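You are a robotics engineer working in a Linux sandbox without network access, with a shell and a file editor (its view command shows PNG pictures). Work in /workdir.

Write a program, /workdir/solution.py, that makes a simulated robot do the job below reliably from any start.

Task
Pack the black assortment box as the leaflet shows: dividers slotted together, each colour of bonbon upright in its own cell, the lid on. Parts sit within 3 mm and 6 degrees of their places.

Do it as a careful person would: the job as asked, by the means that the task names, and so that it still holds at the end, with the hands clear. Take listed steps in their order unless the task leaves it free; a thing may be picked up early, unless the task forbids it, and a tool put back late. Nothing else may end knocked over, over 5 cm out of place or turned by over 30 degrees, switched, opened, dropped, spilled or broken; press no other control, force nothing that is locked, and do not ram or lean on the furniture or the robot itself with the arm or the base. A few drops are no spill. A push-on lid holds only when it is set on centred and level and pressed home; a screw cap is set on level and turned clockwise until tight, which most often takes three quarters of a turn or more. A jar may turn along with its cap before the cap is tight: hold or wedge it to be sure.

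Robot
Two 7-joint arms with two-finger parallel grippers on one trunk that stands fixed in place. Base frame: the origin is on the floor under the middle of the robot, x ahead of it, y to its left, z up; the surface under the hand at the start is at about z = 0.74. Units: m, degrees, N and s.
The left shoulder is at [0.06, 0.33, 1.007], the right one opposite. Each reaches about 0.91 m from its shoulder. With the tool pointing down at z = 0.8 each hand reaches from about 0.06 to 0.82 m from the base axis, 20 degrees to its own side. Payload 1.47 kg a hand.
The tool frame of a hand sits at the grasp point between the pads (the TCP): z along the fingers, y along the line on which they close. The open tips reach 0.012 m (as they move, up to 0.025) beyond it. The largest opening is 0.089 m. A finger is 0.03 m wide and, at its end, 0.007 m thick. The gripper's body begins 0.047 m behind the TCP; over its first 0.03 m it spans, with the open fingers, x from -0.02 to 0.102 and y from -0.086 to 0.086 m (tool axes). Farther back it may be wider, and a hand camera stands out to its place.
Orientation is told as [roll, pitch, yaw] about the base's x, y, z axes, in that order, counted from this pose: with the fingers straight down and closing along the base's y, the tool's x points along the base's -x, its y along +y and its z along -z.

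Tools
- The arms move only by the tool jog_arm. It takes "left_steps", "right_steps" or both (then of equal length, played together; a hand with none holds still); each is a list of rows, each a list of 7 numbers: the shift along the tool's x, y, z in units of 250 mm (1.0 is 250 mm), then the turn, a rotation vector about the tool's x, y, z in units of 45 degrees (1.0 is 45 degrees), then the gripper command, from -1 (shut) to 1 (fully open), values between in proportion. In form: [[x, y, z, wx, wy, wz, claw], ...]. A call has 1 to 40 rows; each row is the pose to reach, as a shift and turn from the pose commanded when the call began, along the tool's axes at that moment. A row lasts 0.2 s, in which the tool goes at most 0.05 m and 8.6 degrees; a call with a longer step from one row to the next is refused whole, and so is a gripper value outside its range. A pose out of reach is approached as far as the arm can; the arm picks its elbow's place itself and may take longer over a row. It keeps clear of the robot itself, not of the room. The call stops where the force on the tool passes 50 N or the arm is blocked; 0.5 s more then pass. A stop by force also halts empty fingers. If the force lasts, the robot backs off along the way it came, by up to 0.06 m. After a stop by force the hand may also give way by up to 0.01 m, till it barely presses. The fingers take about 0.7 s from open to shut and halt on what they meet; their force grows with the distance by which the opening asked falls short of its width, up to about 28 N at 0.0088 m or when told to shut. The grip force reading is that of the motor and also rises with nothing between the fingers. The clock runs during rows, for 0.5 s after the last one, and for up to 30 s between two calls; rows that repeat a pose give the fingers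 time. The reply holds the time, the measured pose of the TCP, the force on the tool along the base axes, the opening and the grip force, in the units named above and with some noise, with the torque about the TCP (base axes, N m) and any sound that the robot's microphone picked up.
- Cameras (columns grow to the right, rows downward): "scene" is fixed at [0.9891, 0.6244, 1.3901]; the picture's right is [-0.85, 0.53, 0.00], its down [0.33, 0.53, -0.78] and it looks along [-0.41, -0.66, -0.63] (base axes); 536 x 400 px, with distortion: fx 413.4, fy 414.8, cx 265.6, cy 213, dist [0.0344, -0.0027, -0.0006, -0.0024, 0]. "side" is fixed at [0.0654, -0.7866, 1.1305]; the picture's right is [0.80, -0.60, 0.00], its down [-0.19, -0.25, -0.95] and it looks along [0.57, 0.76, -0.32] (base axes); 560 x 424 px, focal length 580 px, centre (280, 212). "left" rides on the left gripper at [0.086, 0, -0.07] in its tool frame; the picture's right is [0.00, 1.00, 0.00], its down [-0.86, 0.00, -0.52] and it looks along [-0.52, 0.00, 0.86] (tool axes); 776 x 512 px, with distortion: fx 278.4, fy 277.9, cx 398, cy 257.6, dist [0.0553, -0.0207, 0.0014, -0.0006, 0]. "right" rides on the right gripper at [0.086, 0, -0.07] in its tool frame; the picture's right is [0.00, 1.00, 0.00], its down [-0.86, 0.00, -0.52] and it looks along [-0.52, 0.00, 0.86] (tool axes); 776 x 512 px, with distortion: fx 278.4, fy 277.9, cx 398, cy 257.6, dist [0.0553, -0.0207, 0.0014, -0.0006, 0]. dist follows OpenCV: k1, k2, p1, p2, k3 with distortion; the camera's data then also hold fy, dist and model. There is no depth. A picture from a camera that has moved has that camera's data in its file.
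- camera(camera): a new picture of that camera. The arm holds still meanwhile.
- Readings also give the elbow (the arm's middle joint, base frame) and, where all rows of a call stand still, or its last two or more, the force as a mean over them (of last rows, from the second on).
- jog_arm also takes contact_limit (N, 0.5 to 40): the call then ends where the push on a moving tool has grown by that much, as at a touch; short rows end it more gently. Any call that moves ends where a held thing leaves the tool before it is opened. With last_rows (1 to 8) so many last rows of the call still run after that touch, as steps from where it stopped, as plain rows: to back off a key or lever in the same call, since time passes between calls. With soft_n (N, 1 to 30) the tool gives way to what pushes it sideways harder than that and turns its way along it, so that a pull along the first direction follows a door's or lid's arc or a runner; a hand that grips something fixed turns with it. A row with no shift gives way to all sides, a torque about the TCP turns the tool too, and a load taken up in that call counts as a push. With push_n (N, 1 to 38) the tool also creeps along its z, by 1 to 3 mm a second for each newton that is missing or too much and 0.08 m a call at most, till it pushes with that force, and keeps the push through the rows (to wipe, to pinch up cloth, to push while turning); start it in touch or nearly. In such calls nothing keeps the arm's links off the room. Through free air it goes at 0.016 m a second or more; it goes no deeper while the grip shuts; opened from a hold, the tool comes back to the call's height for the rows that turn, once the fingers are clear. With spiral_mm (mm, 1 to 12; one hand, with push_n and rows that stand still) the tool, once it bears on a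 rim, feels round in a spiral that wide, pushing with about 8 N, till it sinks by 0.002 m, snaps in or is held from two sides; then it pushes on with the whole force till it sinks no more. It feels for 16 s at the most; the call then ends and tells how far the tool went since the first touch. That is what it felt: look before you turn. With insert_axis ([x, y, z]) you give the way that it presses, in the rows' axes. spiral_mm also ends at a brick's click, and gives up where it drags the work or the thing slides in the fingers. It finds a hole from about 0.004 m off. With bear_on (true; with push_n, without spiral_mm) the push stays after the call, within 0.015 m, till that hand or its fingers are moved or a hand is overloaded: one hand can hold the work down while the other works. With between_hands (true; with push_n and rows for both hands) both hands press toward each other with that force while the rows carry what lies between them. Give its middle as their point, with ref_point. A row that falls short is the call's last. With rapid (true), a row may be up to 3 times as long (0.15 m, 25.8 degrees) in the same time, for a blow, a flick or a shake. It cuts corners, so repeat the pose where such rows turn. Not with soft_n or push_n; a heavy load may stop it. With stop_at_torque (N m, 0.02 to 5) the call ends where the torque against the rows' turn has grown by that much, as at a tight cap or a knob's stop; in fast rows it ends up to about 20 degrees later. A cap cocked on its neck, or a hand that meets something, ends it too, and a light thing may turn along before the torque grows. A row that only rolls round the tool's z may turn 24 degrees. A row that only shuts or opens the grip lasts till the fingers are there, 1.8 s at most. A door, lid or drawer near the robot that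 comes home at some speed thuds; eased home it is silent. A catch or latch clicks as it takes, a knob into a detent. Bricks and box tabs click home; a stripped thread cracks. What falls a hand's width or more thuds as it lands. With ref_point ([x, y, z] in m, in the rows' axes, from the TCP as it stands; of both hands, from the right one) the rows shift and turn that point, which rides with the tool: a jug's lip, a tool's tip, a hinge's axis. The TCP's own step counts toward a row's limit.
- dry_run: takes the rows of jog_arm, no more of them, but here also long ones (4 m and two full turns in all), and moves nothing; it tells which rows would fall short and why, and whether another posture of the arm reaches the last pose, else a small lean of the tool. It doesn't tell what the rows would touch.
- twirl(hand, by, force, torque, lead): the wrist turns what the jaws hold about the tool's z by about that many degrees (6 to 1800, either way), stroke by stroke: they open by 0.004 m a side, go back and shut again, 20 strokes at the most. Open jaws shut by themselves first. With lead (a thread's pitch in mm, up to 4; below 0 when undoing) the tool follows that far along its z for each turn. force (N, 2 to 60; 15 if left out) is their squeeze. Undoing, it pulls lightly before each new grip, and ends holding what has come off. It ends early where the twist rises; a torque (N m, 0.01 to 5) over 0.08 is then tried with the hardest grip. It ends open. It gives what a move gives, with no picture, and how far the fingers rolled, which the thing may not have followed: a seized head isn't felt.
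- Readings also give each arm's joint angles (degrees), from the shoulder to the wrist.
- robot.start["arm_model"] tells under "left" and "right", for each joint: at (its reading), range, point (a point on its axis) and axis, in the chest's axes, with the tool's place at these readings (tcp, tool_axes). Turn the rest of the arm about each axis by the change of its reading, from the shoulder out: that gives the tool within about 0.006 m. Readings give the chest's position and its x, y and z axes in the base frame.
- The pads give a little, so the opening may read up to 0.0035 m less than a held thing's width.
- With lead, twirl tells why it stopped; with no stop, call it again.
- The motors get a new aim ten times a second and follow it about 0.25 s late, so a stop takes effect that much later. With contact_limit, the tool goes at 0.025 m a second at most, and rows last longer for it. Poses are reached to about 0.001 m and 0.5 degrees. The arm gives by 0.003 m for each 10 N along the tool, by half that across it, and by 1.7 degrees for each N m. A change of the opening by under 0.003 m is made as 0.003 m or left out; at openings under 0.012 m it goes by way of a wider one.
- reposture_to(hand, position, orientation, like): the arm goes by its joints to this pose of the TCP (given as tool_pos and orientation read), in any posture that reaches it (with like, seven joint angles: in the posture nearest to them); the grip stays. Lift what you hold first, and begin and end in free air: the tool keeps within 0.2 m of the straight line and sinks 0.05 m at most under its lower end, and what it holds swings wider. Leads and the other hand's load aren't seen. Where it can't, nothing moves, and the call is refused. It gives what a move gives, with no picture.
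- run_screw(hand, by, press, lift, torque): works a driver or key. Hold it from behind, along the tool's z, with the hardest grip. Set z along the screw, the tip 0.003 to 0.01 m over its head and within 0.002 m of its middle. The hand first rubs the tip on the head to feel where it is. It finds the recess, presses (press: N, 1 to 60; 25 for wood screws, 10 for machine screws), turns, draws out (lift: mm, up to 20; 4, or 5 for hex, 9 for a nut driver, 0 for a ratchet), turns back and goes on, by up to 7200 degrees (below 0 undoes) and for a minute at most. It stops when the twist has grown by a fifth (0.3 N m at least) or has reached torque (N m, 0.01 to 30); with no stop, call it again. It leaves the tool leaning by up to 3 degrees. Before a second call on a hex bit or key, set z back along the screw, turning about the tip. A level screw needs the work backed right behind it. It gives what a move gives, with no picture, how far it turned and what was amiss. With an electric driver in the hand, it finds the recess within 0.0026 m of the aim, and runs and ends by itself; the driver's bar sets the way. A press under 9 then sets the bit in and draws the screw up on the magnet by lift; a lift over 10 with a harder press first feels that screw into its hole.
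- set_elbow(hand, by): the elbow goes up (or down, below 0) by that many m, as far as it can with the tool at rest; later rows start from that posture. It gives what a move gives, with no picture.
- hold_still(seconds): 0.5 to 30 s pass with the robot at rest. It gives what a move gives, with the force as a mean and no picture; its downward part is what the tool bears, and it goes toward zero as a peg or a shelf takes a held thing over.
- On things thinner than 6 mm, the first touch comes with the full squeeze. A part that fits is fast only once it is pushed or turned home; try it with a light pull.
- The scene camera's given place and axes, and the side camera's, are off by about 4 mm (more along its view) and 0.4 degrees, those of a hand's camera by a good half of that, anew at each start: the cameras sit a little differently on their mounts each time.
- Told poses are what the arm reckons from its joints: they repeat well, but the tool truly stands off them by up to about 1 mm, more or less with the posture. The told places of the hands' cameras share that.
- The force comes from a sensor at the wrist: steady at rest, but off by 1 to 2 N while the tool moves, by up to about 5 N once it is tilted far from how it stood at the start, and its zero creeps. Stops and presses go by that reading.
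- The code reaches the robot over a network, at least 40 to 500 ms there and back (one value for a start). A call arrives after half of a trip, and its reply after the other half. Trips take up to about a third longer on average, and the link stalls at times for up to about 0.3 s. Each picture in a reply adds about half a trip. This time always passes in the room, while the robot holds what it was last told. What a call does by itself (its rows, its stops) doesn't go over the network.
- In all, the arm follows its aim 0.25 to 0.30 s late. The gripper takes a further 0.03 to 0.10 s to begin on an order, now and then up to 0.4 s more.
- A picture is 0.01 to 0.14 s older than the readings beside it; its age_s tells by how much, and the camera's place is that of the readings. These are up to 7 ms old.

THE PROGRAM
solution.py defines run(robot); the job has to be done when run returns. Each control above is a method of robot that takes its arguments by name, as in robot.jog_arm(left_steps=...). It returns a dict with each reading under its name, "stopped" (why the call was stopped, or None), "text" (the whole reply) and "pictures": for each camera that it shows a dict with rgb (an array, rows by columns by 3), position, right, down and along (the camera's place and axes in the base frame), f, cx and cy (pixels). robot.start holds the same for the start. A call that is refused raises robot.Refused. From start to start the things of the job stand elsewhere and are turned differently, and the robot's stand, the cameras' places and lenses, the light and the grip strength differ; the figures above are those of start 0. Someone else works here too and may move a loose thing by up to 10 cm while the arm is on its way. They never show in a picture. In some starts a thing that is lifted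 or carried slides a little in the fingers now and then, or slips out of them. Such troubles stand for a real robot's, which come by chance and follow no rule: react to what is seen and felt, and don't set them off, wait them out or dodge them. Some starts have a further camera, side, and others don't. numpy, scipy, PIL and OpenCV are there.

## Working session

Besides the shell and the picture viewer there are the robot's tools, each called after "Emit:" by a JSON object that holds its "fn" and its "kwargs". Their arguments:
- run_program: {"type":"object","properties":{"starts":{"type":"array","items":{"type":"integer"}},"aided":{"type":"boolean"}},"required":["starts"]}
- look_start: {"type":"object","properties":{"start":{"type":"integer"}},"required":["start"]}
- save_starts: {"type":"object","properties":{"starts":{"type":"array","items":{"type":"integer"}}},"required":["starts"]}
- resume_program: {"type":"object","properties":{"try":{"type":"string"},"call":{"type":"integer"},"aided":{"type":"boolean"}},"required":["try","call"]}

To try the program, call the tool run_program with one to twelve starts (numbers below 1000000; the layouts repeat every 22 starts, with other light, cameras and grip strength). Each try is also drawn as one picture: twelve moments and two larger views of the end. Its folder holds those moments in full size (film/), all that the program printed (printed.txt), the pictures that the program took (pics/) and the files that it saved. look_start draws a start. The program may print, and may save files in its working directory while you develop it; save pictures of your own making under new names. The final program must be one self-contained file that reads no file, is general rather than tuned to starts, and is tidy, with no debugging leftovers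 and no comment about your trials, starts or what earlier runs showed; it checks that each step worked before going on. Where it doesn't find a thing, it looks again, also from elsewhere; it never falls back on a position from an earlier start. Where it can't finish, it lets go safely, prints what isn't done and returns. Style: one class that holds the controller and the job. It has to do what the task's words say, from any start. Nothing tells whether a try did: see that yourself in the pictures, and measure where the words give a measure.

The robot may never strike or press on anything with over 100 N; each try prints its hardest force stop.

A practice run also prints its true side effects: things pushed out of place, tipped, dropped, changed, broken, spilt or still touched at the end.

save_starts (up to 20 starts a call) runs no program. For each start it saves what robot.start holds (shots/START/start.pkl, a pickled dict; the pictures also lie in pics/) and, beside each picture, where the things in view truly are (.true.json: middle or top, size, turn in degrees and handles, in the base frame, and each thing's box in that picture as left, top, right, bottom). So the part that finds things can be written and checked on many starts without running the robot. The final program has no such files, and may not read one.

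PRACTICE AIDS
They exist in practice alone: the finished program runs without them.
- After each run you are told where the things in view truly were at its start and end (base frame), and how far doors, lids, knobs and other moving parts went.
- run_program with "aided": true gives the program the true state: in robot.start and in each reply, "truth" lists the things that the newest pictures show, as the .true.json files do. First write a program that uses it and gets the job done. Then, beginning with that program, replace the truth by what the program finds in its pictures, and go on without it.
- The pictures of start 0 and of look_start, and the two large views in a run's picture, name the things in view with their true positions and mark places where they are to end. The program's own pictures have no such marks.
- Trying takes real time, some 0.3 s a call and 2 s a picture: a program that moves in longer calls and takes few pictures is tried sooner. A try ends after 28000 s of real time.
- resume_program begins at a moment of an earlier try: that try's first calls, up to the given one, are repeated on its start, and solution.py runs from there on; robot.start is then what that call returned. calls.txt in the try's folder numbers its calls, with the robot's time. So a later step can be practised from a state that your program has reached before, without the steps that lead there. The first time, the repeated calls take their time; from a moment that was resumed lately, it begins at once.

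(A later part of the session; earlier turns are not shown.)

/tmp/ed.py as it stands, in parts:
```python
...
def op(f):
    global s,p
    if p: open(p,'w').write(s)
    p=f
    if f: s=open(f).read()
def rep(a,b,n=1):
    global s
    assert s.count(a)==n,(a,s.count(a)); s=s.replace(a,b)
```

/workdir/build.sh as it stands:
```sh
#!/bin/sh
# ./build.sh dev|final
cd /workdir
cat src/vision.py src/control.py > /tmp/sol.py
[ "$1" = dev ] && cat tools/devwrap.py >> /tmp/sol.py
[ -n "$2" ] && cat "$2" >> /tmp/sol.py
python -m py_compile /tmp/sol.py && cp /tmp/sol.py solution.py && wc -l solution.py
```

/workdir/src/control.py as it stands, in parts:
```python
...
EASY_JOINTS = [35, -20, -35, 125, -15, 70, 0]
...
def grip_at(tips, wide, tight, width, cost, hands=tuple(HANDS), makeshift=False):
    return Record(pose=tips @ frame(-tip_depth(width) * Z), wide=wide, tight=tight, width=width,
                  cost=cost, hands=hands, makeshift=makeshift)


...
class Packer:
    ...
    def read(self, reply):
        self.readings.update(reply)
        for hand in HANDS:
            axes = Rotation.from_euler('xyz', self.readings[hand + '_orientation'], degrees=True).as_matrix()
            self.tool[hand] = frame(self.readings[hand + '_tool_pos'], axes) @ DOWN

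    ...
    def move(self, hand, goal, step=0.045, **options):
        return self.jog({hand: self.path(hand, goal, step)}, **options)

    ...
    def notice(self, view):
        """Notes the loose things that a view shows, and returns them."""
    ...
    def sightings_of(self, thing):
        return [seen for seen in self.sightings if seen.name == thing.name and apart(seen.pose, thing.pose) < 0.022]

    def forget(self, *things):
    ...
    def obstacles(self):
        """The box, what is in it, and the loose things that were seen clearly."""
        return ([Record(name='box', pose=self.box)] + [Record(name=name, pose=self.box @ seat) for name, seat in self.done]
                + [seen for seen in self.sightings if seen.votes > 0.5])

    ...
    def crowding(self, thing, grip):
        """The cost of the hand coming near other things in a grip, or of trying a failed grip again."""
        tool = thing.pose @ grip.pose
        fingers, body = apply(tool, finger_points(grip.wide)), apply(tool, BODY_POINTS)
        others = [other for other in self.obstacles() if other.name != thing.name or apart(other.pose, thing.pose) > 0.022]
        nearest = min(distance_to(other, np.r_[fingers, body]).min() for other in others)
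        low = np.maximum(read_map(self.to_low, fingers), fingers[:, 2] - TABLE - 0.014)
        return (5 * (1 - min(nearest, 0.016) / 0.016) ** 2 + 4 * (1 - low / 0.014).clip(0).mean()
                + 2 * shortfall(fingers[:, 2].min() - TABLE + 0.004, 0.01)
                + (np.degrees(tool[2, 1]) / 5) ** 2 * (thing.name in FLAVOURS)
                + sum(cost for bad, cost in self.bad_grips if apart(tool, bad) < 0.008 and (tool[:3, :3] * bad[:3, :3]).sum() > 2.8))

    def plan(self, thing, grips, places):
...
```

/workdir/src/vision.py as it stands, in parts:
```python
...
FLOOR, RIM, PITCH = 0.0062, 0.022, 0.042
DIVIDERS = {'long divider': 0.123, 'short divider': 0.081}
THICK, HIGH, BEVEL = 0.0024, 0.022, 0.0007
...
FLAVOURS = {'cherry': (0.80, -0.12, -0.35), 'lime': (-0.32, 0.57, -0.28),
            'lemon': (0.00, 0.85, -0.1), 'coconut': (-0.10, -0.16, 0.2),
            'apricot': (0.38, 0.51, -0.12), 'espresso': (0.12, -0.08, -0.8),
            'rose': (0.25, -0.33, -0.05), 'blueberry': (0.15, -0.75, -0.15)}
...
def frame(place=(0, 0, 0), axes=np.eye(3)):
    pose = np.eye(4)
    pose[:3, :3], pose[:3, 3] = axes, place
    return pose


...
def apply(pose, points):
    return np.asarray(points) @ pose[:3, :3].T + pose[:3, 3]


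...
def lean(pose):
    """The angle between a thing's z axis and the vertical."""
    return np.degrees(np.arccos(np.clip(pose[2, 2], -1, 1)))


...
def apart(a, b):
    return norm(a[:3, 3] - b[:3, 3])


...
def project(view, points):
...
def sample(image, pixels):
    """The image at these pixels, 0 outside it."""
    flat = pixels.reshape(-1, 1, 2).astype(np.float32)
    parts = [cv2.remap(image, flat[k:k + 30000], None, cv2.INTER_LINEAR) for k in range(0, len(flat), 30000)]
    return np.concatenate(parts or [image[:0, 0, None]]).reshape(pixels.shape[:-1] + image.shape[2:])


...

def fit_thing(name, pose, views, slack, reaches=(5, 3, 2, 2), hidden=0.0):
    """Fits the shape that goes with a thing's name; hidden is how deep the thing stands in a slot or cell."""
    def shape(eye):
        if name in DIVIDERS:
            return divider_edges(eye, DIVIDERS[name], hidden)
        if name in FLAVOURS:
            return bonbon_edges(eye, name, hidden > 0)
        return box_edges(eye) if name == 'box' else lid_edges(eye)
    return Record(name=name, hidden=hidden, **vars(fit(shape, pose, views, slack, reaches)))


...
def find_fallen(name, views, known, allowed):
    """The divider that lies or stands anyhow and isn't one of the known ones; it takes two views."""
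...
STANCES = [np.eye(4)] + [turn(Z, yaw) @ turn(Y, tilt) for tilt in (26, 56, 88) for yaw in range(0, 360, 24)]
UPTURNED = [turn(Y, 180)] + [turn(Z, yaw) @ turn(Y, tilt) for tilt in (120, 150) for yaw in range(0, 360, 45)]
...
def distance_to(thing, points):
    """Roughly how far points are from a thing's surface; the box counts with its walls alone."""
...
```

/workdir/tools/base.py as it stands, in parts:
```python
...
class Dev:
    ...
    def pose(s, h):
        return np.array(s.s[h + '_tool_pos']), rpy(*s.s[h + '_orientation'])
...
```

View /tmp/o.png

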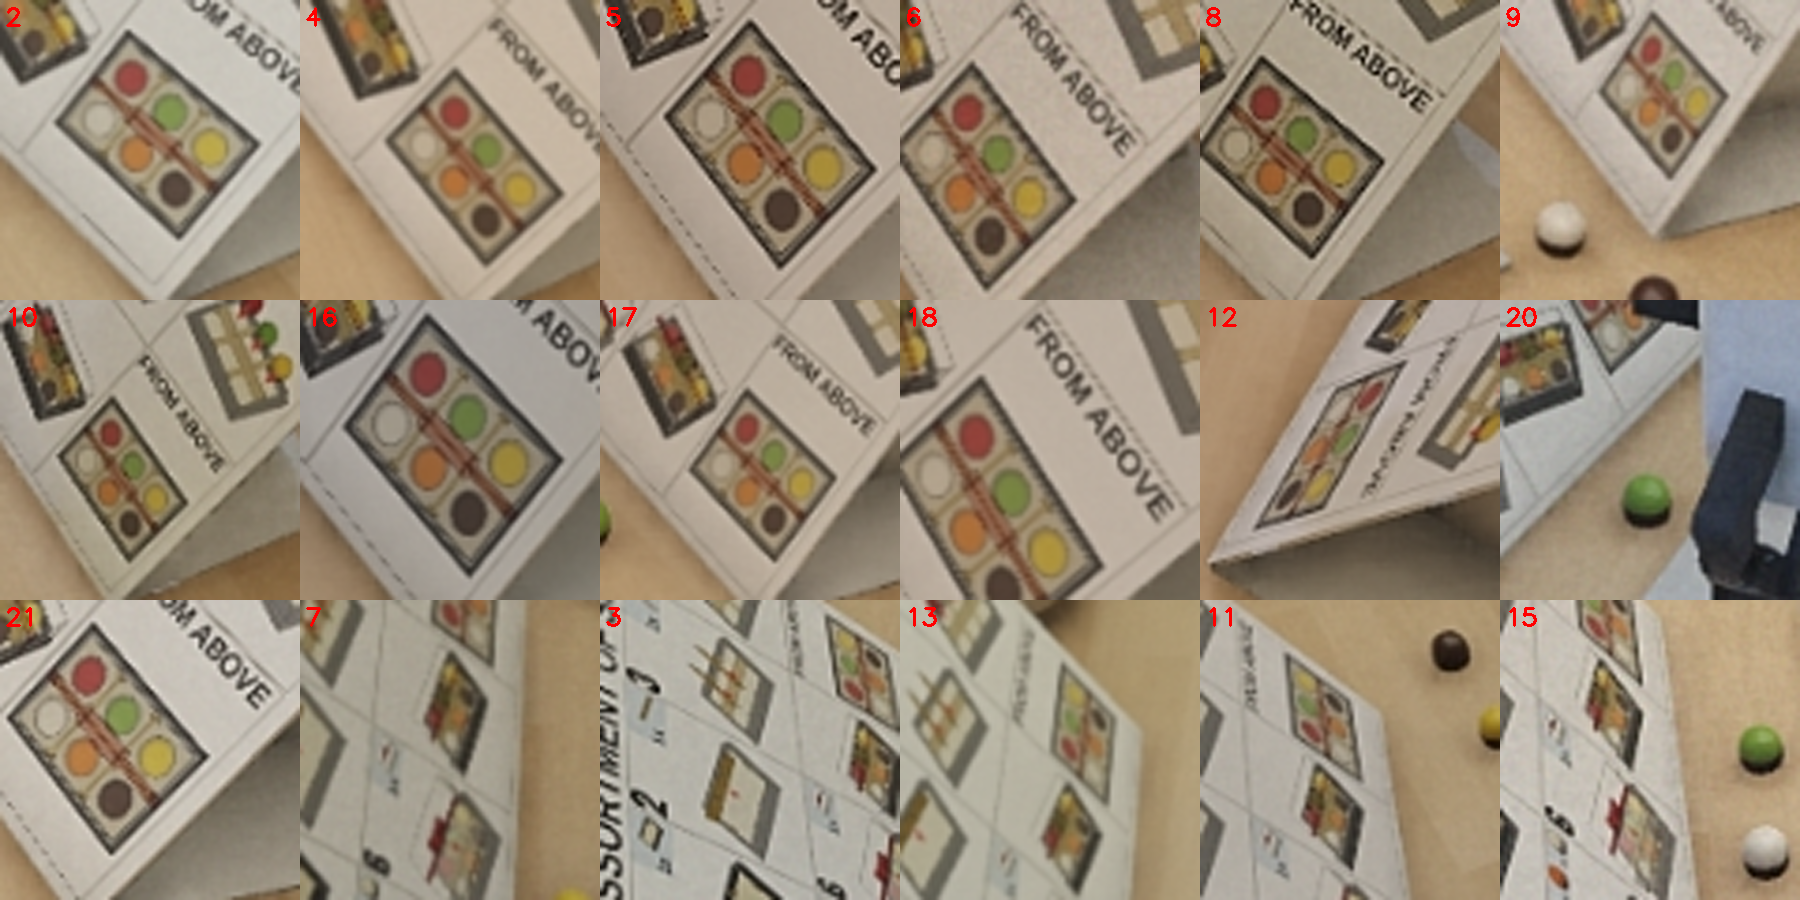

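```bash
cd /workdir; cat src/vision.py src/control.py | awk 'length>120 {print NR": "length": "$0}'; python -m pyflakes --version; python -m flake8 --version; cat tools/ed.py; cat tools/lg.sh tools/ev.sh; cat tools/x_drop.py
```

```text
441: 122:     slots = list(product((-PITCH / 2, PITCH / 2) if long else [0], [0], HIGH * long + (1 - 2 * long) * np.r_[3:8] / 1000))
444: 122:         return np.mean([sample(view.tone, project(view, apply(pose, slots)))[:, 1] for view in views]) - 0.08 * pose[2, 2]
543: 126:         others = [fit_thing(bonbon.name, place @ stance, views, (3, 3, 3, *[10 * (lean(stance) > 1)] * 2, 0), (7, 4, 3, 2, 2))
705: 122:     return [grip_at(frame(way * x * X + THICK / 2 * down + HIGH / 2 * Z, np.c_[np.cross(side * Z, down), side * Z, down]),
839: 128:         return arrived or (not self.readings['stopped'] and apart(goal, self.tool[hand]) < 0.03 and self.move(hand, goal, 0.02))
859: 126:                 self.read(self.robot.reposture_to(hand=hand, position=list(place), orientation=[0, 0, 180], like=EASY_JOINTS))
975: 123:         return ([Record(name='box', pose=self.box)] + [Record(name=name, pose=self.box @ seat) for name, seat in self.done]
991: 121:             for divider in find_fallen(name, views, [thing for thing in known if thing.name in DIVIDERS], self.is_table):
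1055: 123:         others = [other for other in self.obstacles() if other.name != thing.name or apart(other.pose, thing.pose) > 0.022]
1061: 133:                 + sum(cost for bad, cost in self.bad_grips if apart(tool, bad) < 0.008 and (tool[:3, :3] * bad[:3, :3]).sum() > 2.8))
1133: 123:         near = [other for other in self.notice(view) if other.name == thing.name and apart(other.pose, thing.pose) < 0.015]
s='';p=None
def op(f):
    global s,p
    if p: open(p,'w').write(s)
    p=f
    if f: s=open(f).read()
def rep(a,b,n=1):
    global s
    assert s.count(a)==n,(a,s.count(a)); s=s.replace(a,b)
#!/bin/sh
# compact log view: lg.sh run [awk-from-pattern]
awk -v p="${2:-.}" '$0~p{f=1} f' /workdir/runs/$1/log.txt | sed 's/the commanded pose.*//; s/stopped in row [0-9]* ([a-z]* hand): the force on the tool changed by as much as was asked/TOUCH/' | grep -v ' LOOK ' | grep -v 'park/rest' | cut -c1-${3:-190}
#!/bin/sh
# notable lines of a run
/workdir/tools/lg.sh $1 "${2:-.}" | sed 's/go_on.//' | grep -E 'PLAN|!!|== PUT|fallen|stance|FIT study|FIT is_seated|CELL|close_on/set_gap' | cut -c1-165
def run(robot):
    t = robot.hold_still(seconds=0.5)['t']
    best = None
    for nm in ('026_start17', '026_start20', '026_start3'):
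        call = int([l for l in open(f'/workdir/runs/{nm}/log.txt') if 'PUT cherry' in l][0].split()[-1])
        tt = float([l for l in open(f'/workdir/runs/{nm}/calls.txt') if l.startswith(f'{call} ')][0].split()[1])
        if best is None or abs(tt + 1.5 - t) < best[0]: best = (abs(tt + 1.5 - t), nm, call)
    L(best)
    try:
        s = revive(robot, best[1], best[2]); rnd = np.random.default_rng(int(t) + SEED)
        for name, home in CELLS.items():
            seat = frame((rnd.uniform(-0.06, 0.06), rnd.uniform(-0.04, 0.04), FLOOR + DOME_HEIGHT))
            load = s.fetch(name, [seat @ turn(Z, yaw) for yaw in range(0, 360, 30)])
            s.travel(load.hand, s.over(s.box, load, 0.061))
            s.let_go(load.hand, 0.044)
            s.start_afresh(name, load.hand)
            L('!! DROP', name, _r(seat[:2, 3], 1e3, 0), [(_r(apply(inv(s.box), x['centre']), 1e3, 0), x['tilt']) for x in _S.cur if name in x['name']])
            try:
                if s.surest(name, 0.6) or not s.centre(load.hand, name): s.put(name, home)
            except RuntimeError as e: L('!! FAILED', e); print(e); break
            s.done.append((name, home))
        else: s.check_cells()
    except Exception: L('!!', _tb.format_exc()); print(_tb.format_exc()[-300:])
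    dump()
SEED = 0
python3.13: No module named pyflakes
python3.13: No module named flake8
```

```bash
cd /workdir; python - <<'E'
exec(open('tools/ed.py').read())
op('src/vision.py')
rep("""    slots = list(product((-PITCH / 2, PITCH / 2) if long else [0], [0], HIGH * long + (1 - 2 * long) * np.r_[3:8] / 1000))

    def closed(pose):
        return np.mean([sample(view.tone, project(view, apply(pose, slots)))[:, 1] for view in views]) - 0.08 * pose[2, 2]
""","""    depths = np.arange(3, 8) / 1000
    slots = list(product((-PITCH / 2, PITCH / 2), [0], HIGH - depths) if long else product([0], [0], depths))

    def closed(pose):
        gold = np.mean([sample(view.tone, project(view, apply(pose, slots)))[:, 1] for view in views])
        return gold - 0.08 * pose[2, 2]
""")
rep("""        others = [fit_thing(bonbon.name, place @ stance, views, (3, 3, 3, *[10 * (lean(stance) > 1)] * 2, 0), (7, 4, 3, 2, 2))
                  for stance in STANCES[:1] + STANCES[1::2] + UPTURNED]
""","""        others = [fit_thing(bonbon.name, place @ stance, views, (3, 3, 3, tilt, tilt, 0), (7, 4, 3, 2, 2))
                  for stance in STANCES[:1] + STANCES[1::2] + UPTURNED for tilt in [10 * (lean(stance) > 1)]]
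""")
op('src/control.py')
rep("""    return [grip_at(frame(way * x * X + THICK / 2 * down + HIGH / 2 * Z, np.c_[np.cross(side * Z, down), side * Z, down]),
                    0.028, 0.019, HIGH, 0.0, (hand,), True)
""","""    middle = THICK / 2 * down + HIGH / 2 * Z
    return [grip_at(frame(middle + way * x * X, np.c_[np.cross(side * Z, down), side * Z, down]),
                    0.028, 0.019, HIGH, 0.0, (hand,), True)
""")
rep("""        return arrived or (not self.readings['stopped'] and apart(goal, self.tool[hand]) < 0.03 and self.move(hand, goal, 0.02))
""","""        nearly = not self.readings['stopped'] and apart(goal, self.tool[hand]) < 0.03
        return arrived or (nearly and self.move(hand, goal, 0.02))
""")
rep("""                self.read(self.robot.reposture_to(hand=hand, position=list(place), orientation=[0, 0, 180], like=EASY_JOINTS))
""","""                self.read(self.robot.reposture_to(hand=hand, position=list(place), orientation=[0, 0, 180],
                                                  like=EASY_JOINTS))
""")
rep("""        return ([Record(name='box', pose=self.box)] + [Record(name=name, pose=self.box @ seat) for name, seat in self.done]
                + [seen for seen in self.sightings if seen.votes > 0.5])
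""","""        packed = [Record(name=name, pose=self.box @ seat) for name, seat in [('box', frame())] + self.done]
        return packed + [seen for seen in self.sightings if seen.votes > 0.5]
""")
rep("""            for divider in find_fallen(name, views, [thing for thing in known if thing.name in DIVIDERS], self.is_table):
""","""            dividers = [thing for thing in known if thing.name in DIVIDERS]
            for divider in find_fallen(name, views, dividers, self.is_table):
""")
rep("""        others = [other for other in self.obstacles() if other.name != thing.name or apart(other.pose, thing.pose) > 0.022]
        nearest = min(distance_to(other, np.r_[fingers, body]).min() for other in others)
""","""        others = [other for other in self.obstacles() if not is_same(other, thing)]
        nearest = min(distance_to(other, np.r_[fingers, body]).min() for other in others)
        failures = [cost for bad, cost in self.bad_grips
                    if apart(tool, bad) < 0.008 and (tool[:3, :3] * bad[:3, :3]).sum() > 2.8]
""")
rep("""                + (np.degrees(tool[2, 1]) / 5) ** 2 * (thing.name in FLAVOURS)
                + sum(cost for bad, cost in self.bad_grips if apart(tool, bad) < 0.008 and (tool[:3, :3] * bad[:3, :3]).sum() > 2.8))
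""","""                + (np.degrees(tool[2, 1]) / 5) ** 2 * (thing.name in FLAVOURS) + sum(failures))
""")
rep("""        near = [other for other in self.notice(view) if other.name == thing.name and apart(other.pose, thing.pose) < 0.015]
""","""        near = [other for other in self.notice(view) if is_same(other, thing, 0.015)]
""")
rep("""        return [seen for seen in self.sightings if seen.name == thing.name and apart(seen.pose, thing.pose) < 0.022]
""","""        return [seen for seen in self.sightings if is_same(seen, thing)]
""")
op('src/vision.py')
rep("""def fit_thing(name, pose,""","""def is_same(a, b, distance=0.022):
    return a.name == b.name and apart(a.pose, b.pose) < distance


def fit_thing(name, pose,""")
op(None)
E
./build.sh final; awk 'length>120' solution.py
```

```text
1424 solution.py
```

Emit:
{"fn": "run_program", "kwargs": {"starts": [60,62,63,71,69,77,79,81,83,87,91,92]}}

```text
start 60: the program ran to its end; ended at 313 s after 166 calls; force stops 0; side effects: none; picture: runs/036_start60/film.png
truly, at the start (base frame, m): long divider middle [0.572, 0.136, 0.755], turned -92.0 degrees; short divider middle [0.492, 0.138, 0.755], turned -92.0 degrees; short divider middle [0.532, 0.137, 0.755], turned -92.0 degrees; lemon bonbon middle [0.54, -0.026, 0.753], turned -80.0 degrees; espresso bonbon middle [0.658, -0.126, 0.753], turned 18.0 degrees; cherry bonbon middle [0.668, -0.187, 0.753], turned -24.0 degrees; apricot bonbon middle [0.786, -0.078, 0.753], turned 138.0 degrees; coconut bonbon middle [0.634, 0.116, 0.753], turned -128.0 degrees; lime bonbon middle [0.588, -0.179, 0.761], turned -97.0 degrees; clear gift lid middle [0.742, 0.198, 0.766], turned -99.0 degrees; rose bonbon middle [0.497, -0.209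, 0.761], turned -115.0 degrees; divider holder middle [0.532, 0.137, 0.746], turned -92.0 degrees; marble slab middle [0.514, -0.247, 0.744], turned -115.0 degrees; blueberry bonbon middle [0.531, -0.284, 0.761], turned -115.0 degrees; assortment box middle [0.653, 0.01, 0.751], turned -90.0 degrees
truly, at the end (base frame, m): long divider middle [0.654, 0.009, 0.757], turned -90.0 degrees; short divider middle [0.654, 0.029, 0.757], turned 0.0 degrees; short divider middle [0.653, -0.012, 0.757], turned 0.0 degrees; lemon bonbon middle [0.675, -0.033, 0.759], turned -88.0 degrees; espresso bonbon middle [0.632, -0.032, 0.759], turned 102.0 degrees; cherry bonbon middle [0.675, 0.051, 0.759], turned 6.0 degrees; apricot bonbon middle [0.632, 0.01, 0.759], turned 167.0 degrees; coconut bonbon middle [0.632, 0.051, 0.759], turned -45.0 degrees; lime bonbon middle [0.676, 0.01, 0.759], turned 143.0 degrees; clear gift lid middle [0.653, 0.008, 0.772], turned -90.0 degrees; blueberry bonbon middle [0.531, -0.284, 0.761], turned -115.0 degrees; marble slab middle [0.514, -0.247, 0.744], turned -115.0 degrees; rose bonbon middle [0.497, -0.209, 0.761], turned -115.0 degrees; divider holder middle [0.531, 0.137, 0.746], turned -92.0 degrees

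start 62: the program ran to its end; ended at 364 s after 195 calls; force stops 0; side effects: none; picture: runs/036_start62/film.png
truly, at the start (base frame, m): long divider middle [0.646, 0.197, 0.755], turned -113.0 degrees; short divider middle [0.572, 0.228, 0.755], turned -113.0 degrees; short divider middle [0.609, 0.213, 0.755], turned -113.0 degrees; lemon bonbon middle [0.523, 0.0, 0.753], turned -167.0 degrees; espresso bonbon middle [0.633, -0.147, 0.753], turned -94.0 degrees; cherry bonbon middle [0.53, -0.079, 0.753], turned 1.0 degrees; apricot bonbon middle [0.476, 0.065, 0.753], turned 2.0 degrees; coconut bonbon middle [0.385, -0.326, 0.753], turned -5.0 degrees; lime bonbon middle [0.491, -0.227, 0.753], turned -87.0 degrees; clear gift lid middle [0.828, 0.205, 0.766], turned -29.0 degrees; divider holder middle [0.609, 0.213, 0.746], turned -113.0 degrees; rose bonbon middle [0.602, -0.258, 0.761], turned -90.0 degrees; marble slab middle [0.633, -0.285, 0.744], turned -90.0 degrees; assortment box middle [0.653, -0.04, 0.751], turned -90.0 degrees; blueberry bonbon middle [0.664, -0.312, 0.761], turned -90.0 degrees
truly, at the end (base frame, m): long divider middle [0.654, -0.041, 0.757], turned 90.0 degrees; short divider middle [0.654, -0.02, 0.757], turned 180.0 degrees; short divider middle [0.654, -0.062, 0.757], turned 180.0 degrees; lemon bonbon middle [0.675, -0.083, 0.759], turned -164.0 degrees; espresso bonbon middle [0.633, -0.084, 0.759], turned 122.0 degrees; cherry bonbon middle [0.674, 0.0, 0.759], turned 135.0 degrees; apricot bonbon middle [0.632, -0.041, 0.759], turned 59.0 degrees; coconut bonbon middle [0.632, 0.002, 0.759], turned -42.0 degrees; lime bonbon middle [0.674, -0.041, 0.759], turned 93.0 degrees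; clear gift lid middle [0.655, -0.042, 0.772], turned -90.0 degrees; rose bonbon middle [0.602, -0.258, 0.761], turned -90.0 degrees; marble slab middle [0.633, -0.285, 0.744], turned -90.0 degrees; blueberry bonbon middle [0.664, -0.312, 0.761], turned -90.0 degrees; divider holder middle [0.609, 0.213, 0.746], turned -113.0 degrees

start 63: the program ran to its end; ended at 327 s after 171 calls; force stops 0; side effects: none; picture: runs/036_start63/film.png
truly, at the start (base frame, m): long divider middle [0.705, 0.257, 0.755], turned -98.0 degrees; short divider middle [0.626, 0.269, 0.755], turned -98.0 degrees; short divider middle [0.665, 0.263, 0.755], turned -98.0 degrees; lemon bonbon middle [0.706, -0.088, 0.753], turned -163.0 degrees; espresso bonbon middle [0.465, -0.111, 0.753], turned -48.0 degrees; cherry bonbon middle [0.406, -0.212, 0.753], turned -84.0 degrees; apricot bonbon middle [0.553, 0.173, 0.753], turned -139.0 degrees; coconut bonbon middle [0.502, 0.023, 0.753], turned 126.0 degrees; lime bonbon middle [0.711, -0.229, 0.753], turned -11.0 degrees; clear gift lid middle [0.853, 0.257, 0.766], turned -103.0 degrees; divider holder middle [0.665, 0.263, 0.746], turned -98.0 degrees; rose bonbon middle [0.552, -0.208, 0.761], turned -90.0 degrees; assortment box middle [0.603, 0.01, 0.751], turned -90.0 degrees; marble slab middle [0.583, -0.235, 0.744], turned -90.0 degrees; blueberry bonbon middle [0.614, -0.262, 0.761], turned -90.0 degrees
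truly, at the end (base frame, m): long divider middle [0.604, 0.009, 0.757], turned 90.0 degrees; short divider middle [0.604, 0.03, 0.757], turned -180.0 degrees; short divider middle [0.605, -0.012, 0.757], turned -180.0 degrees; lemon bonbon middle [0.624, -0.035, 0.759], turned 46.0 degrees; espresso bonbon middle [0.583, -0.033, 0.759], turned -50.0 degrees; cherry bonbon middle [0.625, 0.051, 0.759], turned -79.0 degrees; apricot bonbon middle [0.583, 0.009, 0.759], turned 97.0 degrees; coconut bonbon middle [0.583, 0.051, 0.759], turned 90.0 degrees; lime bonbon middle [0.626, 0.009, 0.759], turned -16.0 degrees; clear gift lid middle [0.605, 0.008, 0.772], turned -90.0 degrees; rose bonbon middle [0.552, -0.208, 0.761], turned -90.0 degrees; blueberry bonbon middle [0.614, -0.262, 0.761], turned -90.0 degrees; marble slab middle [0.583, -0.235, 0.744], turned -90.0 degrees; divider holder middle [0.665, 0.263, 0.746], turned -98.0 degrees

start 71: the program ran to its end; ended at 375 s after 171 calls; force stops 0; side effects: none; picture: runs/036_start71/film.png
truly, at the start (base frame, m): long divider middle [0.59, 0.278, 0.755], turned -107.0 degrees; short divider middle [0.513, 0.301, 0.755], turned -107.0 degrees; short divider middle [0.552, 0.29, 0.755], turned -107.0 degrees; lemon bonbon middle [0.4, -0.178, 0.753], turned -109.0 degrees; espresso bonbon middle [0.747, -0.127, 0.753], turned 64.0 degrees; cherry bonbon middle [0.499, -0.112, 0.753], turned 136.0 degrees; apricot bonbon middle [0.494, 0.146, 0.753], turned 38.0 degrees; coconut bonbon middle [0.797, -0.349, 0.753], turned 94.0 degrees; lime bonbon middle [0.543, 0.085, 0.753], turned -59.0 degrees; clear gift lid middle [0.737, 0.366, 0.766], turned -68.0 degrees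; divider holder middle [0.552, 0.29, 0.746], turned -107.0 degrees; rose bonbon middle [0.602, -0.158, 0.761], turned -90.0 degrees; marble slab middle [0.633, -0.185, 0.744], turned -90.0 degrees; assortment box middle [0.653, 0.06, 0.751], turned -90.0 degrees; blueberry bonbon middle [0.664, -0.212, 0.761], turned -90.0 degrees
truly, at the end (base frame, m): long divider middle [0.654, 0.059, 0.757], turned 90.0 degrees; short divider middle [0.654, 0.08, 0.757], turned 180.0 degrees; short divider middle [0.654, 0.039, 0.757], turned 180.0 degrees; lemon bonbon middle [0.674, 0.017, 0.759], turned -79.0 degrees; espresso bonbon middle [0.632, 0.017, 0.759], turned 32.0 degrees; cherry bonbon middle [0.675, 0.102, 0.759], turned -13.0 degrees; apricot bonbon middle [0.632, 0.06, 0.759], turned -108.0 degrees; coconut bonbon middle [0.633, 0.1, 0.759], turned 164.0 degrees; lime bonbon middle [0.675, 0.059, 0.759], turned 91.0 degrees; clear gift lid middle [0.654, 0.058, 0.772], turned -90.0 degrees; divider holder middle [0.551, 0.29, 0.746], turned -107.0 degrees; rose bonbon middle [0.602, -0.158, 0.761], turned -90.0 degrees; blueberry bonbon middle [0.664, -0.212, 0.761], turned -90.0 degrees; marble slab middle [0.633, -0.185, 0.744], turned -90.0 degrees

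start 69: the program ran to its end; ended at 376 s after 194 calls; force stops 0; side effects: none; picture: runs/036_start69/film.png
truly, at the start (base frame, m): long divider middle [0.588, 0.276, 0.755], turned -103.0 degrees; short divider middle [0.51, 0.293, 0.755], turned -103.0 degrees; short divider middle [0.549, 0.285, 0.755], turned -103.0 degrees; lemon bonbon middle [0.783, -0.102, 0.753], turned 72.0 degrees; espresso bonbon middle [0.584, -0.09, 0.761], turned 138.0 degrees; cherry bonbon middle [0.672, -0.054, 0.753], turned -100.0 degrees; apricot bonbon middle [0.499, -0.317, 0.753], turned 23.0 degrees; coconut bonbon middle [0.561, -0.218, 0.757], turned -105.0 degrees; lime bonbon middle [0.428, 0.004, 0.753], turned 35.0 degrees; clear gift lid middle [0.804, 0.277, 0.766], turned -112.0 degrees; divider holder middle [0.549, 0.285, 0.746], turned -103.0 degrees; assortment box middle [0.653, 0.06, 0.751], turned -90.0 degrees
truly, at the end (base frame, m): long divider middle [0.654, 0.059, 0.757], turned 90.0 degrees; short divider middle [0.654, 0.081, 0.757], turned 0.0 degrees; short divider middle [0.654, 0.039, 0.757], turned 180.0 degrees; lemon bonbon middle [0.675, 0.019, 0.759], turned 99.0 degrees; espresso bonbon middle [0.634, 0.017, 0.759], turned 133.0 degrees; cherry bonbon middle [0.675, 0.103, 0.759], turned -38.0 degrees; apricot bonbon middle [0.634, 0.06, 0.759], turned 170.0 degrees; coconut bonbon middle [0.635, 0.102, 0.759], turned -73.0 degrees; lime bonbon middle [0.674, 0.059, 0.759], turned -48.0 degrees; clear gift lid middle [0.655, 0.059, 0.772], turned -90.0 degrees; divider holder middle [0.549, 0.285, 0.746], turned -103.0 degrees; rose bonbon middle [0.602, -0.158, 0.761], turned -90.0 degrees;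 blueberry bonbon middle [0.664, -0.212, 0.761], turned -90.0 degrees; marble slab middle [0.633, -0.185, 0.744], turned -90.0 degrees

start 77: the program ran to its end; ended at 322 s after 166 calls; force stops 0; side effects: none; picture: runs/036_start77/film.png
truly, at the start (base frame, m): long divider middle [0.643, 0.325, 0.755], turned -75.0 degrees; short divider middle [0.566, 0.303, 0.755], turned -75.0 degrees; short divider middle [0.605, 0.314, 0.755], turned -75.0 degrees; lemon bonbon middle [0.694, -0.148, 0.753], turned -76.0 degrees; espresso bonbon middle [0.693, -0.25, 0.753], turned -50.0 degrees; cherry bonbon middle [0.386, -0.11, 0.753], turned 177.0 degrees; apricot bonbon middle [0.478, 0.116, 0.753], turned 102.0 degrees; coconut bonbon middle [0.373, -0.064, 0.753], turned 12.0 degrees; lime bonbon middle [0.369, 0.094, 0.753], turned 64.0 degrees; clear gift lid middle [0.871, 0.303, 0.766], turned -83.0 degrees; rose bonbon middle [0.552, -0.108, 0.761], turned -90.0 degrees; divider holder middle [0.605, 0.314, 0.746], turned -75.0 degrees; marble slab middle [0.583, -0.135, 0.744], turned -90.0 degrees; blueberry bonbon middle [0.614, -0.162, 0.761], turned -90.0 degrees; assortment box middle [0.603, 0.11, 0.751], turned -90.0 degrees
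truly, at the end (base frame, m): long divider middle [0.604, 0.109, 0.757], turned -90.0 degrees; short divider middle [0.604, 0.088, 0.757], turned 0.0 degrees; short divider middle [0.604, 0.13, 0.757], turned 0.0 degrees; lemon bonbon middle [0.624, 0.067, 0.759], turned 76.0 degrees; espresso bonbon middle [0.584, 0.067, 0.759], turned 97.0 degrees; cherry bonbon middle [0.625, 0.151, 0.759], turned -147.0 degrees; apricot bonbon middle [0.583, 0.109, 0.759], turned 135.0 degrees; coconut bonbon middle [0.585, 0.152, 0.759], turned 26.0 degrees; lime bonbon middle [0.624, 0.109, 0.759], turned -145.0 degrees; clear gift lid middle [0.604, 0.108, 0.772], turned -90.0 degrees; divider holder middle [0.604, 0.314, 0.746], turned -75.0 degrees; blueberry bonbon middle [0.614, -0.162, 0.761], turned -90.0 degrees; rose bonbon middle [0.552, -0.108, 0.761], turned -90.0 degrees; marble slab middle [0.583, -0.135, 0.744], turned -90.0 degrees

start 79: the program ran to its end; ended at 275 s after 154 calls; force stops 0; side effects: none; picture: runs/036_start79/film.png
truly, at the start (base frame, m): long divider middle [0.651, 0.268, 0.755], turned -71.0 degrees; short divider middle [0.575, 0.242, 0.755], turned -71.0 degrees; short divider middle [0.613, 0.255, 0.755], turned -71.0 degrees; lemon bonbon middle [0.702, 0.123, 0.753], turned 107.0 degrees; espresso bonbon middle [0.465, 0.092, 0.753], turned 144.0 degrees; cherry bonbon middle [0.382, -0.331, 0.753], turned -137.0 degrees; apricot bonbon middle [0.572, -0.302, 0.761], turned 76.0 degrees; coconut bonbon middle [0.458, 0.007, 0.753], turned -92.0 degrees; lime bonbon middle [0.717, -0.075, 0.753], turned -135.0 degrees; clear gift lid middle [0.819, 0.223, 0.766], turned 89.0 degrees; divider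 holder middle [0.613, 0.255, 0.746], turned -71.0 degrees; assortment box middle [0.603, 0.01, 0.751], turned -90.0 degrees; rose bonbon middle [0.582, -0.218, 0.761], turned -97.0 degrees; marble slab middle [0.61, -0.249, 0.744], turned -97.0 degrees; blueberry bonbon middle [0.637, -0.279, 0.761], turned -97.0 degrees
truly, at the end (base frame, m): long divider middle [0.604, 0.01, 0.757], turned -90.0 degrees; short divider middle [0.604, -0.011, 0.757], turned 0.0 degrees; short divider middle [0.603, 0.031, 0.757], turned 0.0 degrees; lemon bonbon middle [0.624, -0.031, 0.759], turned 46.0 degrees; espresso bonbon middle [0.582, -0.032, 0.759], turned 57.0 degrees; cherry bonbon middle [0.625, 0.053, 0.759], turned -139.0 degrees; apricot bonbon middle [0.583, 0.011, 0.759], turned 14.0 degrees; coconut bonbon middle [0.583, 0.052, 0.759], turned 62.0 degrees; lime bonbon middle [0.626, 0.009, 0.759], turned -136.0 degrees; clear gift lid middle [0.604, 0.01, 0.772], turned 90.0 degrees; blueberry bonbon middle [0.637, -0.279, 0.761], turned -97.0 degrees; rose bonbon middle [0.582, -0.218, 0.761], turned -97.0 degrees; divider holder middle [0.613, 0.255, 0.746], turned -71.0 degrees; marble slab middle [0.61, -0.249, 0.744], turned -97.0 degrees

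start 81: the program ran to its end; ended at 1034 s after 540 calls; force stops 0; side effects: none; picture: runs/036_start81/film.png
truly, at the start (base frame, m): long divider middle [0.685, 0.196, 0.755], turned -97.0 degrees; short divider middle [0.606, 0.206, 0.755], turned -97.0 degrees; short divider middle [0.645, 0.201, 0.755], turned -97.0 degrees; lemon bonbon middle [0.545, -0.326, 0.753], turned -24.0 degrees; espresso bonbon middle [0.534, -0.038, 0.753], turned 66.0 degrees; cherry bonbon middle [0.639, -0.184, 0.761], turned 98.0 degrees; apricot bonbon middle [0.537, 0.088, 0.753], turned -147.0 degrees; coconut bonbon middle [0.743, -0.147, 0.753], turned 119.0 degrees; lime bonbon middle [0.738, -0.242, 0.753], turned -64.0 degrees; clear gift lid middle [0.863, 0.163, 0.766], turned -101.0 degrees; divider holder middle [0.645, 0.201, 0.746], turned -97.0 degrees; rose bonbon middle [0.602, -0.258, 0.761], turned -90.0 degrees; assortment box middle [0.653, -0.04, 0.751], turned -90.0 degrees; marble slab middle [0.633, -0.285, 0.744], turned -90.0 degrees; blueberry bonbon middle [0.664, -0.312, 0.761], turned -90.0 degrees
truly, at the end (base frame, m): long divider middle [0.653, -0.042, 0.757], turned -90.0 degrees; short divider middle [0.653, -0.02, 0.757], turned 180.0 degrees; short divider middle [0.652, -0.063, 0.757], turned 0.0 degrees; lemon bonbon middle [0.674, -0.084, 0.759], turned 38.0 degrees; espresso bonbon middle [0.632, -0.084, 0.759], turned 7.0 degrees; cherry bonbon middle [0.673, 0.0, 0.759], turned 6.0 degrees; apricot bonbon middle [0.632, -0.042, 0.759], turned 142.0 degrees; coconut bonbon middle [0.632, 0.002, 0.759], turned -93.0 degrees; lime bonbon middle [0.674, -0.042, 0.759], turned 79.0 degrees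; clear gift lid middle [0.653, -0.042, 0.772], turned -90.0 degrees; rose bonbon middle [0.602, -0.258, 0.761], turned -90.0 degrees; marble slab middle [0.633, -0.285, 0.744], turned -90.0 degrees; blueberry bonbon middle [0.664, -0.312, 0.761], turned -90.0 degrees; divider holder middle [0.645, 0.201, 0.746], turned -97.0 degrees
Stopped: the lid was not found. Not done: lid.

start 83: the program ran to its end; ended at 384 s after 172 calls; force stops 0; side effects: none; picture: runs/036_start83/film.png
truly, at the start (base frame, m): long divider middle [0.678, 0.231, 0.755], turned -111.0 degrees; short divider middle [0.603, 0.259, 0.755], turned -111.0 degrees; short divider middle [0.641, 0.245, 0.755], turned -111.0 degrees; lemon bonbon middle [0.49, -0.171, 0.753], turned 57.0 degrees; espresso bonbon middle [0.733, -0.066, 0.753], turned -43.0 degrees; cherry bonbon middle [0.592, -0.306, 0.761], turned 110.0 degrees; apricot bonbon middle [0.491, 0.014, 0.753], turned -74.0 degrees; coconut bonbon middle [0.438, -0.354, 0.753], turned 87.0 degrees; lime bonbon middle [0.745, -0.247, 0.753], turned -49.0 degrees; clear gift lid middle [0.878, 0.231, 0.766], turned 90.0 degrees; rose bonbon middle [0.602, -0.174, 0.761], turned -91.0 degrees; blueberry bonbon middle [0.663, -0.229, 0.761], turned -91.0 degrees; marble slab middle [0.633, -0.202, 0.744], turned -91.0 degrees; leaflet middle [0.897, -0.149, 0.873], turned -92.0 degrees; assortment box middle [0.653, 0.06, 0.751], turned -90.0 degrees; divider holder middle [0.641, 0.245, 0.746], turned -111.0 degrees
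truly, at the end (base frame, m): long divider middle [0.654, 0.059, 0.757], turned 90.0 degrees; short divider middle [0.654, 0.08, 0.757], turned 0.0 degrees; short divider middle [0.654, 0.038, 0.757], turned -180.0 degrees; lemon bonbon middle [0.674, 0.017, 0.759], turned 57.0 degrees; espresso bonbon middle [0.633, 0.017, 0.759], turned -73.0 degrees; cherry bonbon middle [0.675, 0.1, 0.759], turned 77.0 degrees; apricot bonbon middle [0.634, 0.06, 0.759], turned 167.0 degrees; coconut bonbon middle [0.632, 0.101, 0.759], turned 59.0 degrees; lime bonbon middle [0.675, 0.06, 0.759], turned 40.0 degrees; clear gift lid middle [0.654, 0.059, 0.772], turned 91.0 degrees; divider holder middle [0.64, 0.245, 0.746], turned -111.0 degrees; rose bonbon middle [0.602, -0.174, 0.761], turned -91.0 degrees; blueberry bonbon middle [0.663, -0.229, 0.761], turned -91.0 degrees; marble slab middle [0.633, -0.202, 0.744], turned -91.0 degrees

start 87: the program ran to its end; ended at 315 s after 182 calls; force stops 0; side effects: none; picture: runs/036_start87/film.png
truly, at the start (base frame, m): long divider middle [0.585, 0.163, 0.755], turned -64.0 degrees; short divider middle [0.513, 0.127, 0.755], turned -64.0 degrees; short divider middle [0.549, 0.145, 0.755], turned -64.0 degrees; lemon bonbon middle [0.798, -0.366, 0.753], turned 33.0 degrees; espresso bonbon middle [0.69, -0.164, 0.757], turned 113.0 degrees; cherry bonbon middle [0.737, -0.382, 0.753], turned -131.0 degrees; apricot bonbon middle [0.44, -0.159, 0.753], turned -164.0 degrees; coconut bonbon middle [0.503, -0.308, 0.753], turned -156.0 degrees; lime bonbon middle [0.497, -0.092, 0.753], turned 48.0 degrees; clear gift lid middle [0.823, 0.305, 0.766], turned 128.0 degrees; rose bonbon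 middle [0.602, -0.258, 0.761], turned -90.0 degrees; divider holder middle [0.549, 0.145, 0.746], turned -64.0 degrees; marble slab middle [0.633, -0.285, 0.744], turned -90.0 degrees; blueberry bonbon middle [0.664, -0.312, 0.761], turned -90.0 degrees; assortment box middle [0.653, -0.04, 0.751], turned -90.0 degrees
truly, at the end (base frame, m): long divider middle [0.654, -0.041, 0.757], turned -90.0 degrees; short divider middle [0.653, -0.02, 0.757], turned 0.0 degrees; short divider middle [0.654, -0.063, 0.757], turned 0.0 degrees; lemon bonbon middle [0.676, -0.084, 0.759], turned 59.0 degrees; espresso bonbon middle [0.633, -0.084, 0.759], turned -164.0 degrees; cherry bonbon middle [0.675, 0.001, 0.759], turned -165.0 degrees; apricot bonbon middle [0.633, -0.04, 0.759], turned 73.0 degrees; coconut bonbon middle [0.633, 0.0, 0.759], turned 53.0 degrees; lime bonbon middle [0.675, -0.041, 0.759], turned -164.0 degrees; clear gift lid middle [0.654, -0.042, 0.772], turned 90.0 degrees; rose bonbon middle [0.602, -0.258, 0.761], turned -90.0 degrees; marble slab middle [0.633, -0.285, 0.744], turned -90.0 degrees; blueberry bonbon middle [0.664, -0.312, 0.761], turned -90.0 degrees; divider holder middle [0.549, 0.145, 0.746], turned -64.0 degrees

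start 91: the program ran to its end; ended at 347 s after 178 calls; force stops 0; side effects: none; picture: runs/036_start91/film.png
truly, at the start (base frame, m): long divider middle [0.588, 0.276, 0.755], turned -103.0 degrees; short divider middle [0.51, 0.293, 0.755], turned -103.0 degrees; short divider middle [0.549, 0.285, 0.755], turned -103.0 degrees; lemon bonbon middle [0.783, -0.102, 0.753], turned 72.0 degrees; espresso bonbon middle [0.584, -0.09, 0.761], turned 138.0 degrees; cherry bonbon middle [0.672, -0.054, 0.753], turned -100.0 degrees; apricot bonbon middle [0.499, -0.317, 0.753], turned 23.0 degrees; coconut bonbon middle [0.561, -0.218, 0.757], turned -105.0 degrees; lime bonbon middle [0.428, 0.004, 0.753], turned 35.0 degrees; clear gift lid middle [0.804, 0.277, 0.766], turned -112.0 degrees; divider holder middle [0.549, 0.285, 0.746], turned -103.0 degrees; rose bonbon middle [0.602, -0.158, 0.761], turned -90.0 degrees; marble slab middle [0.633, -0.185, 0.744], turned -90.0 degrees; blueberry bonbon middle [0.664, -0.212, 0.761], turned -90.0 degrees; assortment box middle [0.653, 0.06, 0.751], turned -90.0 degrees
truly, at the end (base frame, m): long divider middle [0.654, 0.061, 0.757], turned 90.0 degrees; short divider middle [0.655, 0.082, 0.757], turned -180.0 degrees; short divider middle [0.654, 0.04, 0.757], turned 0.0 degrees; lemon bonbon middle [0.675, 0.019, 0.759], turned 107.0 degrees; espresso bonbon middle [0.633, 0.019, 0.759], turned -166.0 degrees; cherry bonbon middle [0.675, 0.103, 0.759], turned -39.0 degrees; apricot bonbon middle [0.633, 0.061, 0.759], turned -97.0 degrees; coconut bonbon middle [0.634, 0.104, 0.759], turned -75.0 degrees; lime bonbon middle [0.675, 0.061, 0.759], turned -144.0 degrees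; clear gift lid middle [0.654, 0.061, 0.772], turned -90.0 degrees; divider holder middle [0.549, 0.285, 0.746], turned -103.0 degrees; rose bonbon middle [0.602, -0.158, 0.761], turned -90.0 degrees; blueberry bonbon middle [0.664, -0.212, 0.761], turned -90.0 degrees; marble slab middle [0.633, -0.185, 0.744], turned -90.0 degrees

start 92: the program ran to its end; ended at 323 s after 159 calls; force stops 0; side effects: none; picture: runs/036_start92/film.png
truly, at the start (base frame, m): long divider middle [0.625, 0.169, 0.755], turned -103.0 degrees; short divider middle [0.547, 0.187, 0.755], turned -103.0 degrees; short divider middle [0.586, 0.178, 0.755], turned -103.0 degrees; lemon bonbon middle [0.717, -0.04, 0.753], turned -49.0 degrees; espresso bonbon middle [0.489, 0.002, 0.753], turned 165.0 degrees; cherry bonbon middle [0.421, -0.117, 0.753], turned -171.0 degrees; apricot bonbon middle [0.436, -0.193, 0.753], turned 14.0 degrees; coconut bonbon middle [0.72, -0.188, 0.753], turned -122.0 degrees; lime bonbon middle [0.611, -0.478, 0.753], turned -111.0 degrees; clear gift lid middle [0.775, 0.239, 0.766], turned -160.0 degrees; divider holder middle [0.586, 0.178, 0.746], turned -103.0 degrees; assortment box middle [0.603, -0.04, 0.751], turned -90.0 degrees; rose bonbon middle [0.552, -0.258, 0.761], turned -90.0 degrees; marble slab middle [0.583, -0.285, 0.744], turned -90.0 degrees; blueberry bonbon middle [0.614, -0.312, 0.761], turned -90.0 degrees
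truly, at the end (base frame, m): long divider middle [0.604, -0.042, 0.757], turned -90.0 degrees; short divider middle [0.604, -0.063, 0.757], turned 0.0 degrees; short divider middle [0.604, -0.02, 0.757], turned 0.0 degrees; lemon bonbon middle [0.624, -0.084, 0.759], turned -76.0 degrees; espresso bonbon middle [0.582, -0.082, 0.759], turned 130.0 degrees; cherry bonbon middle [0.625, 0.001, 0.759], turned -110.0 degrees; apricot bonbon middle [0.583, -0.042, 0.759], turned 20.0 degrees; coconut bonbon middle [0.583, 0.001, 0.759], turned -98.0 degrees; lime bonbon middle [0.625, -0.042, 0.759], turned 42.0 degrees; clear gift lid middle [0.605, -0.042, 0.772], turned 90.0 degrees; rose bonbon middle [0.552, -0.258, 0.761], turned -90.0 degrees; blueberry bonbon middle [0.614, -0.312, 0.761], turned -90.0 degrees; marble slab middle [0.583, -0.285, 0.744], turned -90.0 degrees; divider holder middle [0.585, 0.178, 0.746], turned -103.0 degrees
```

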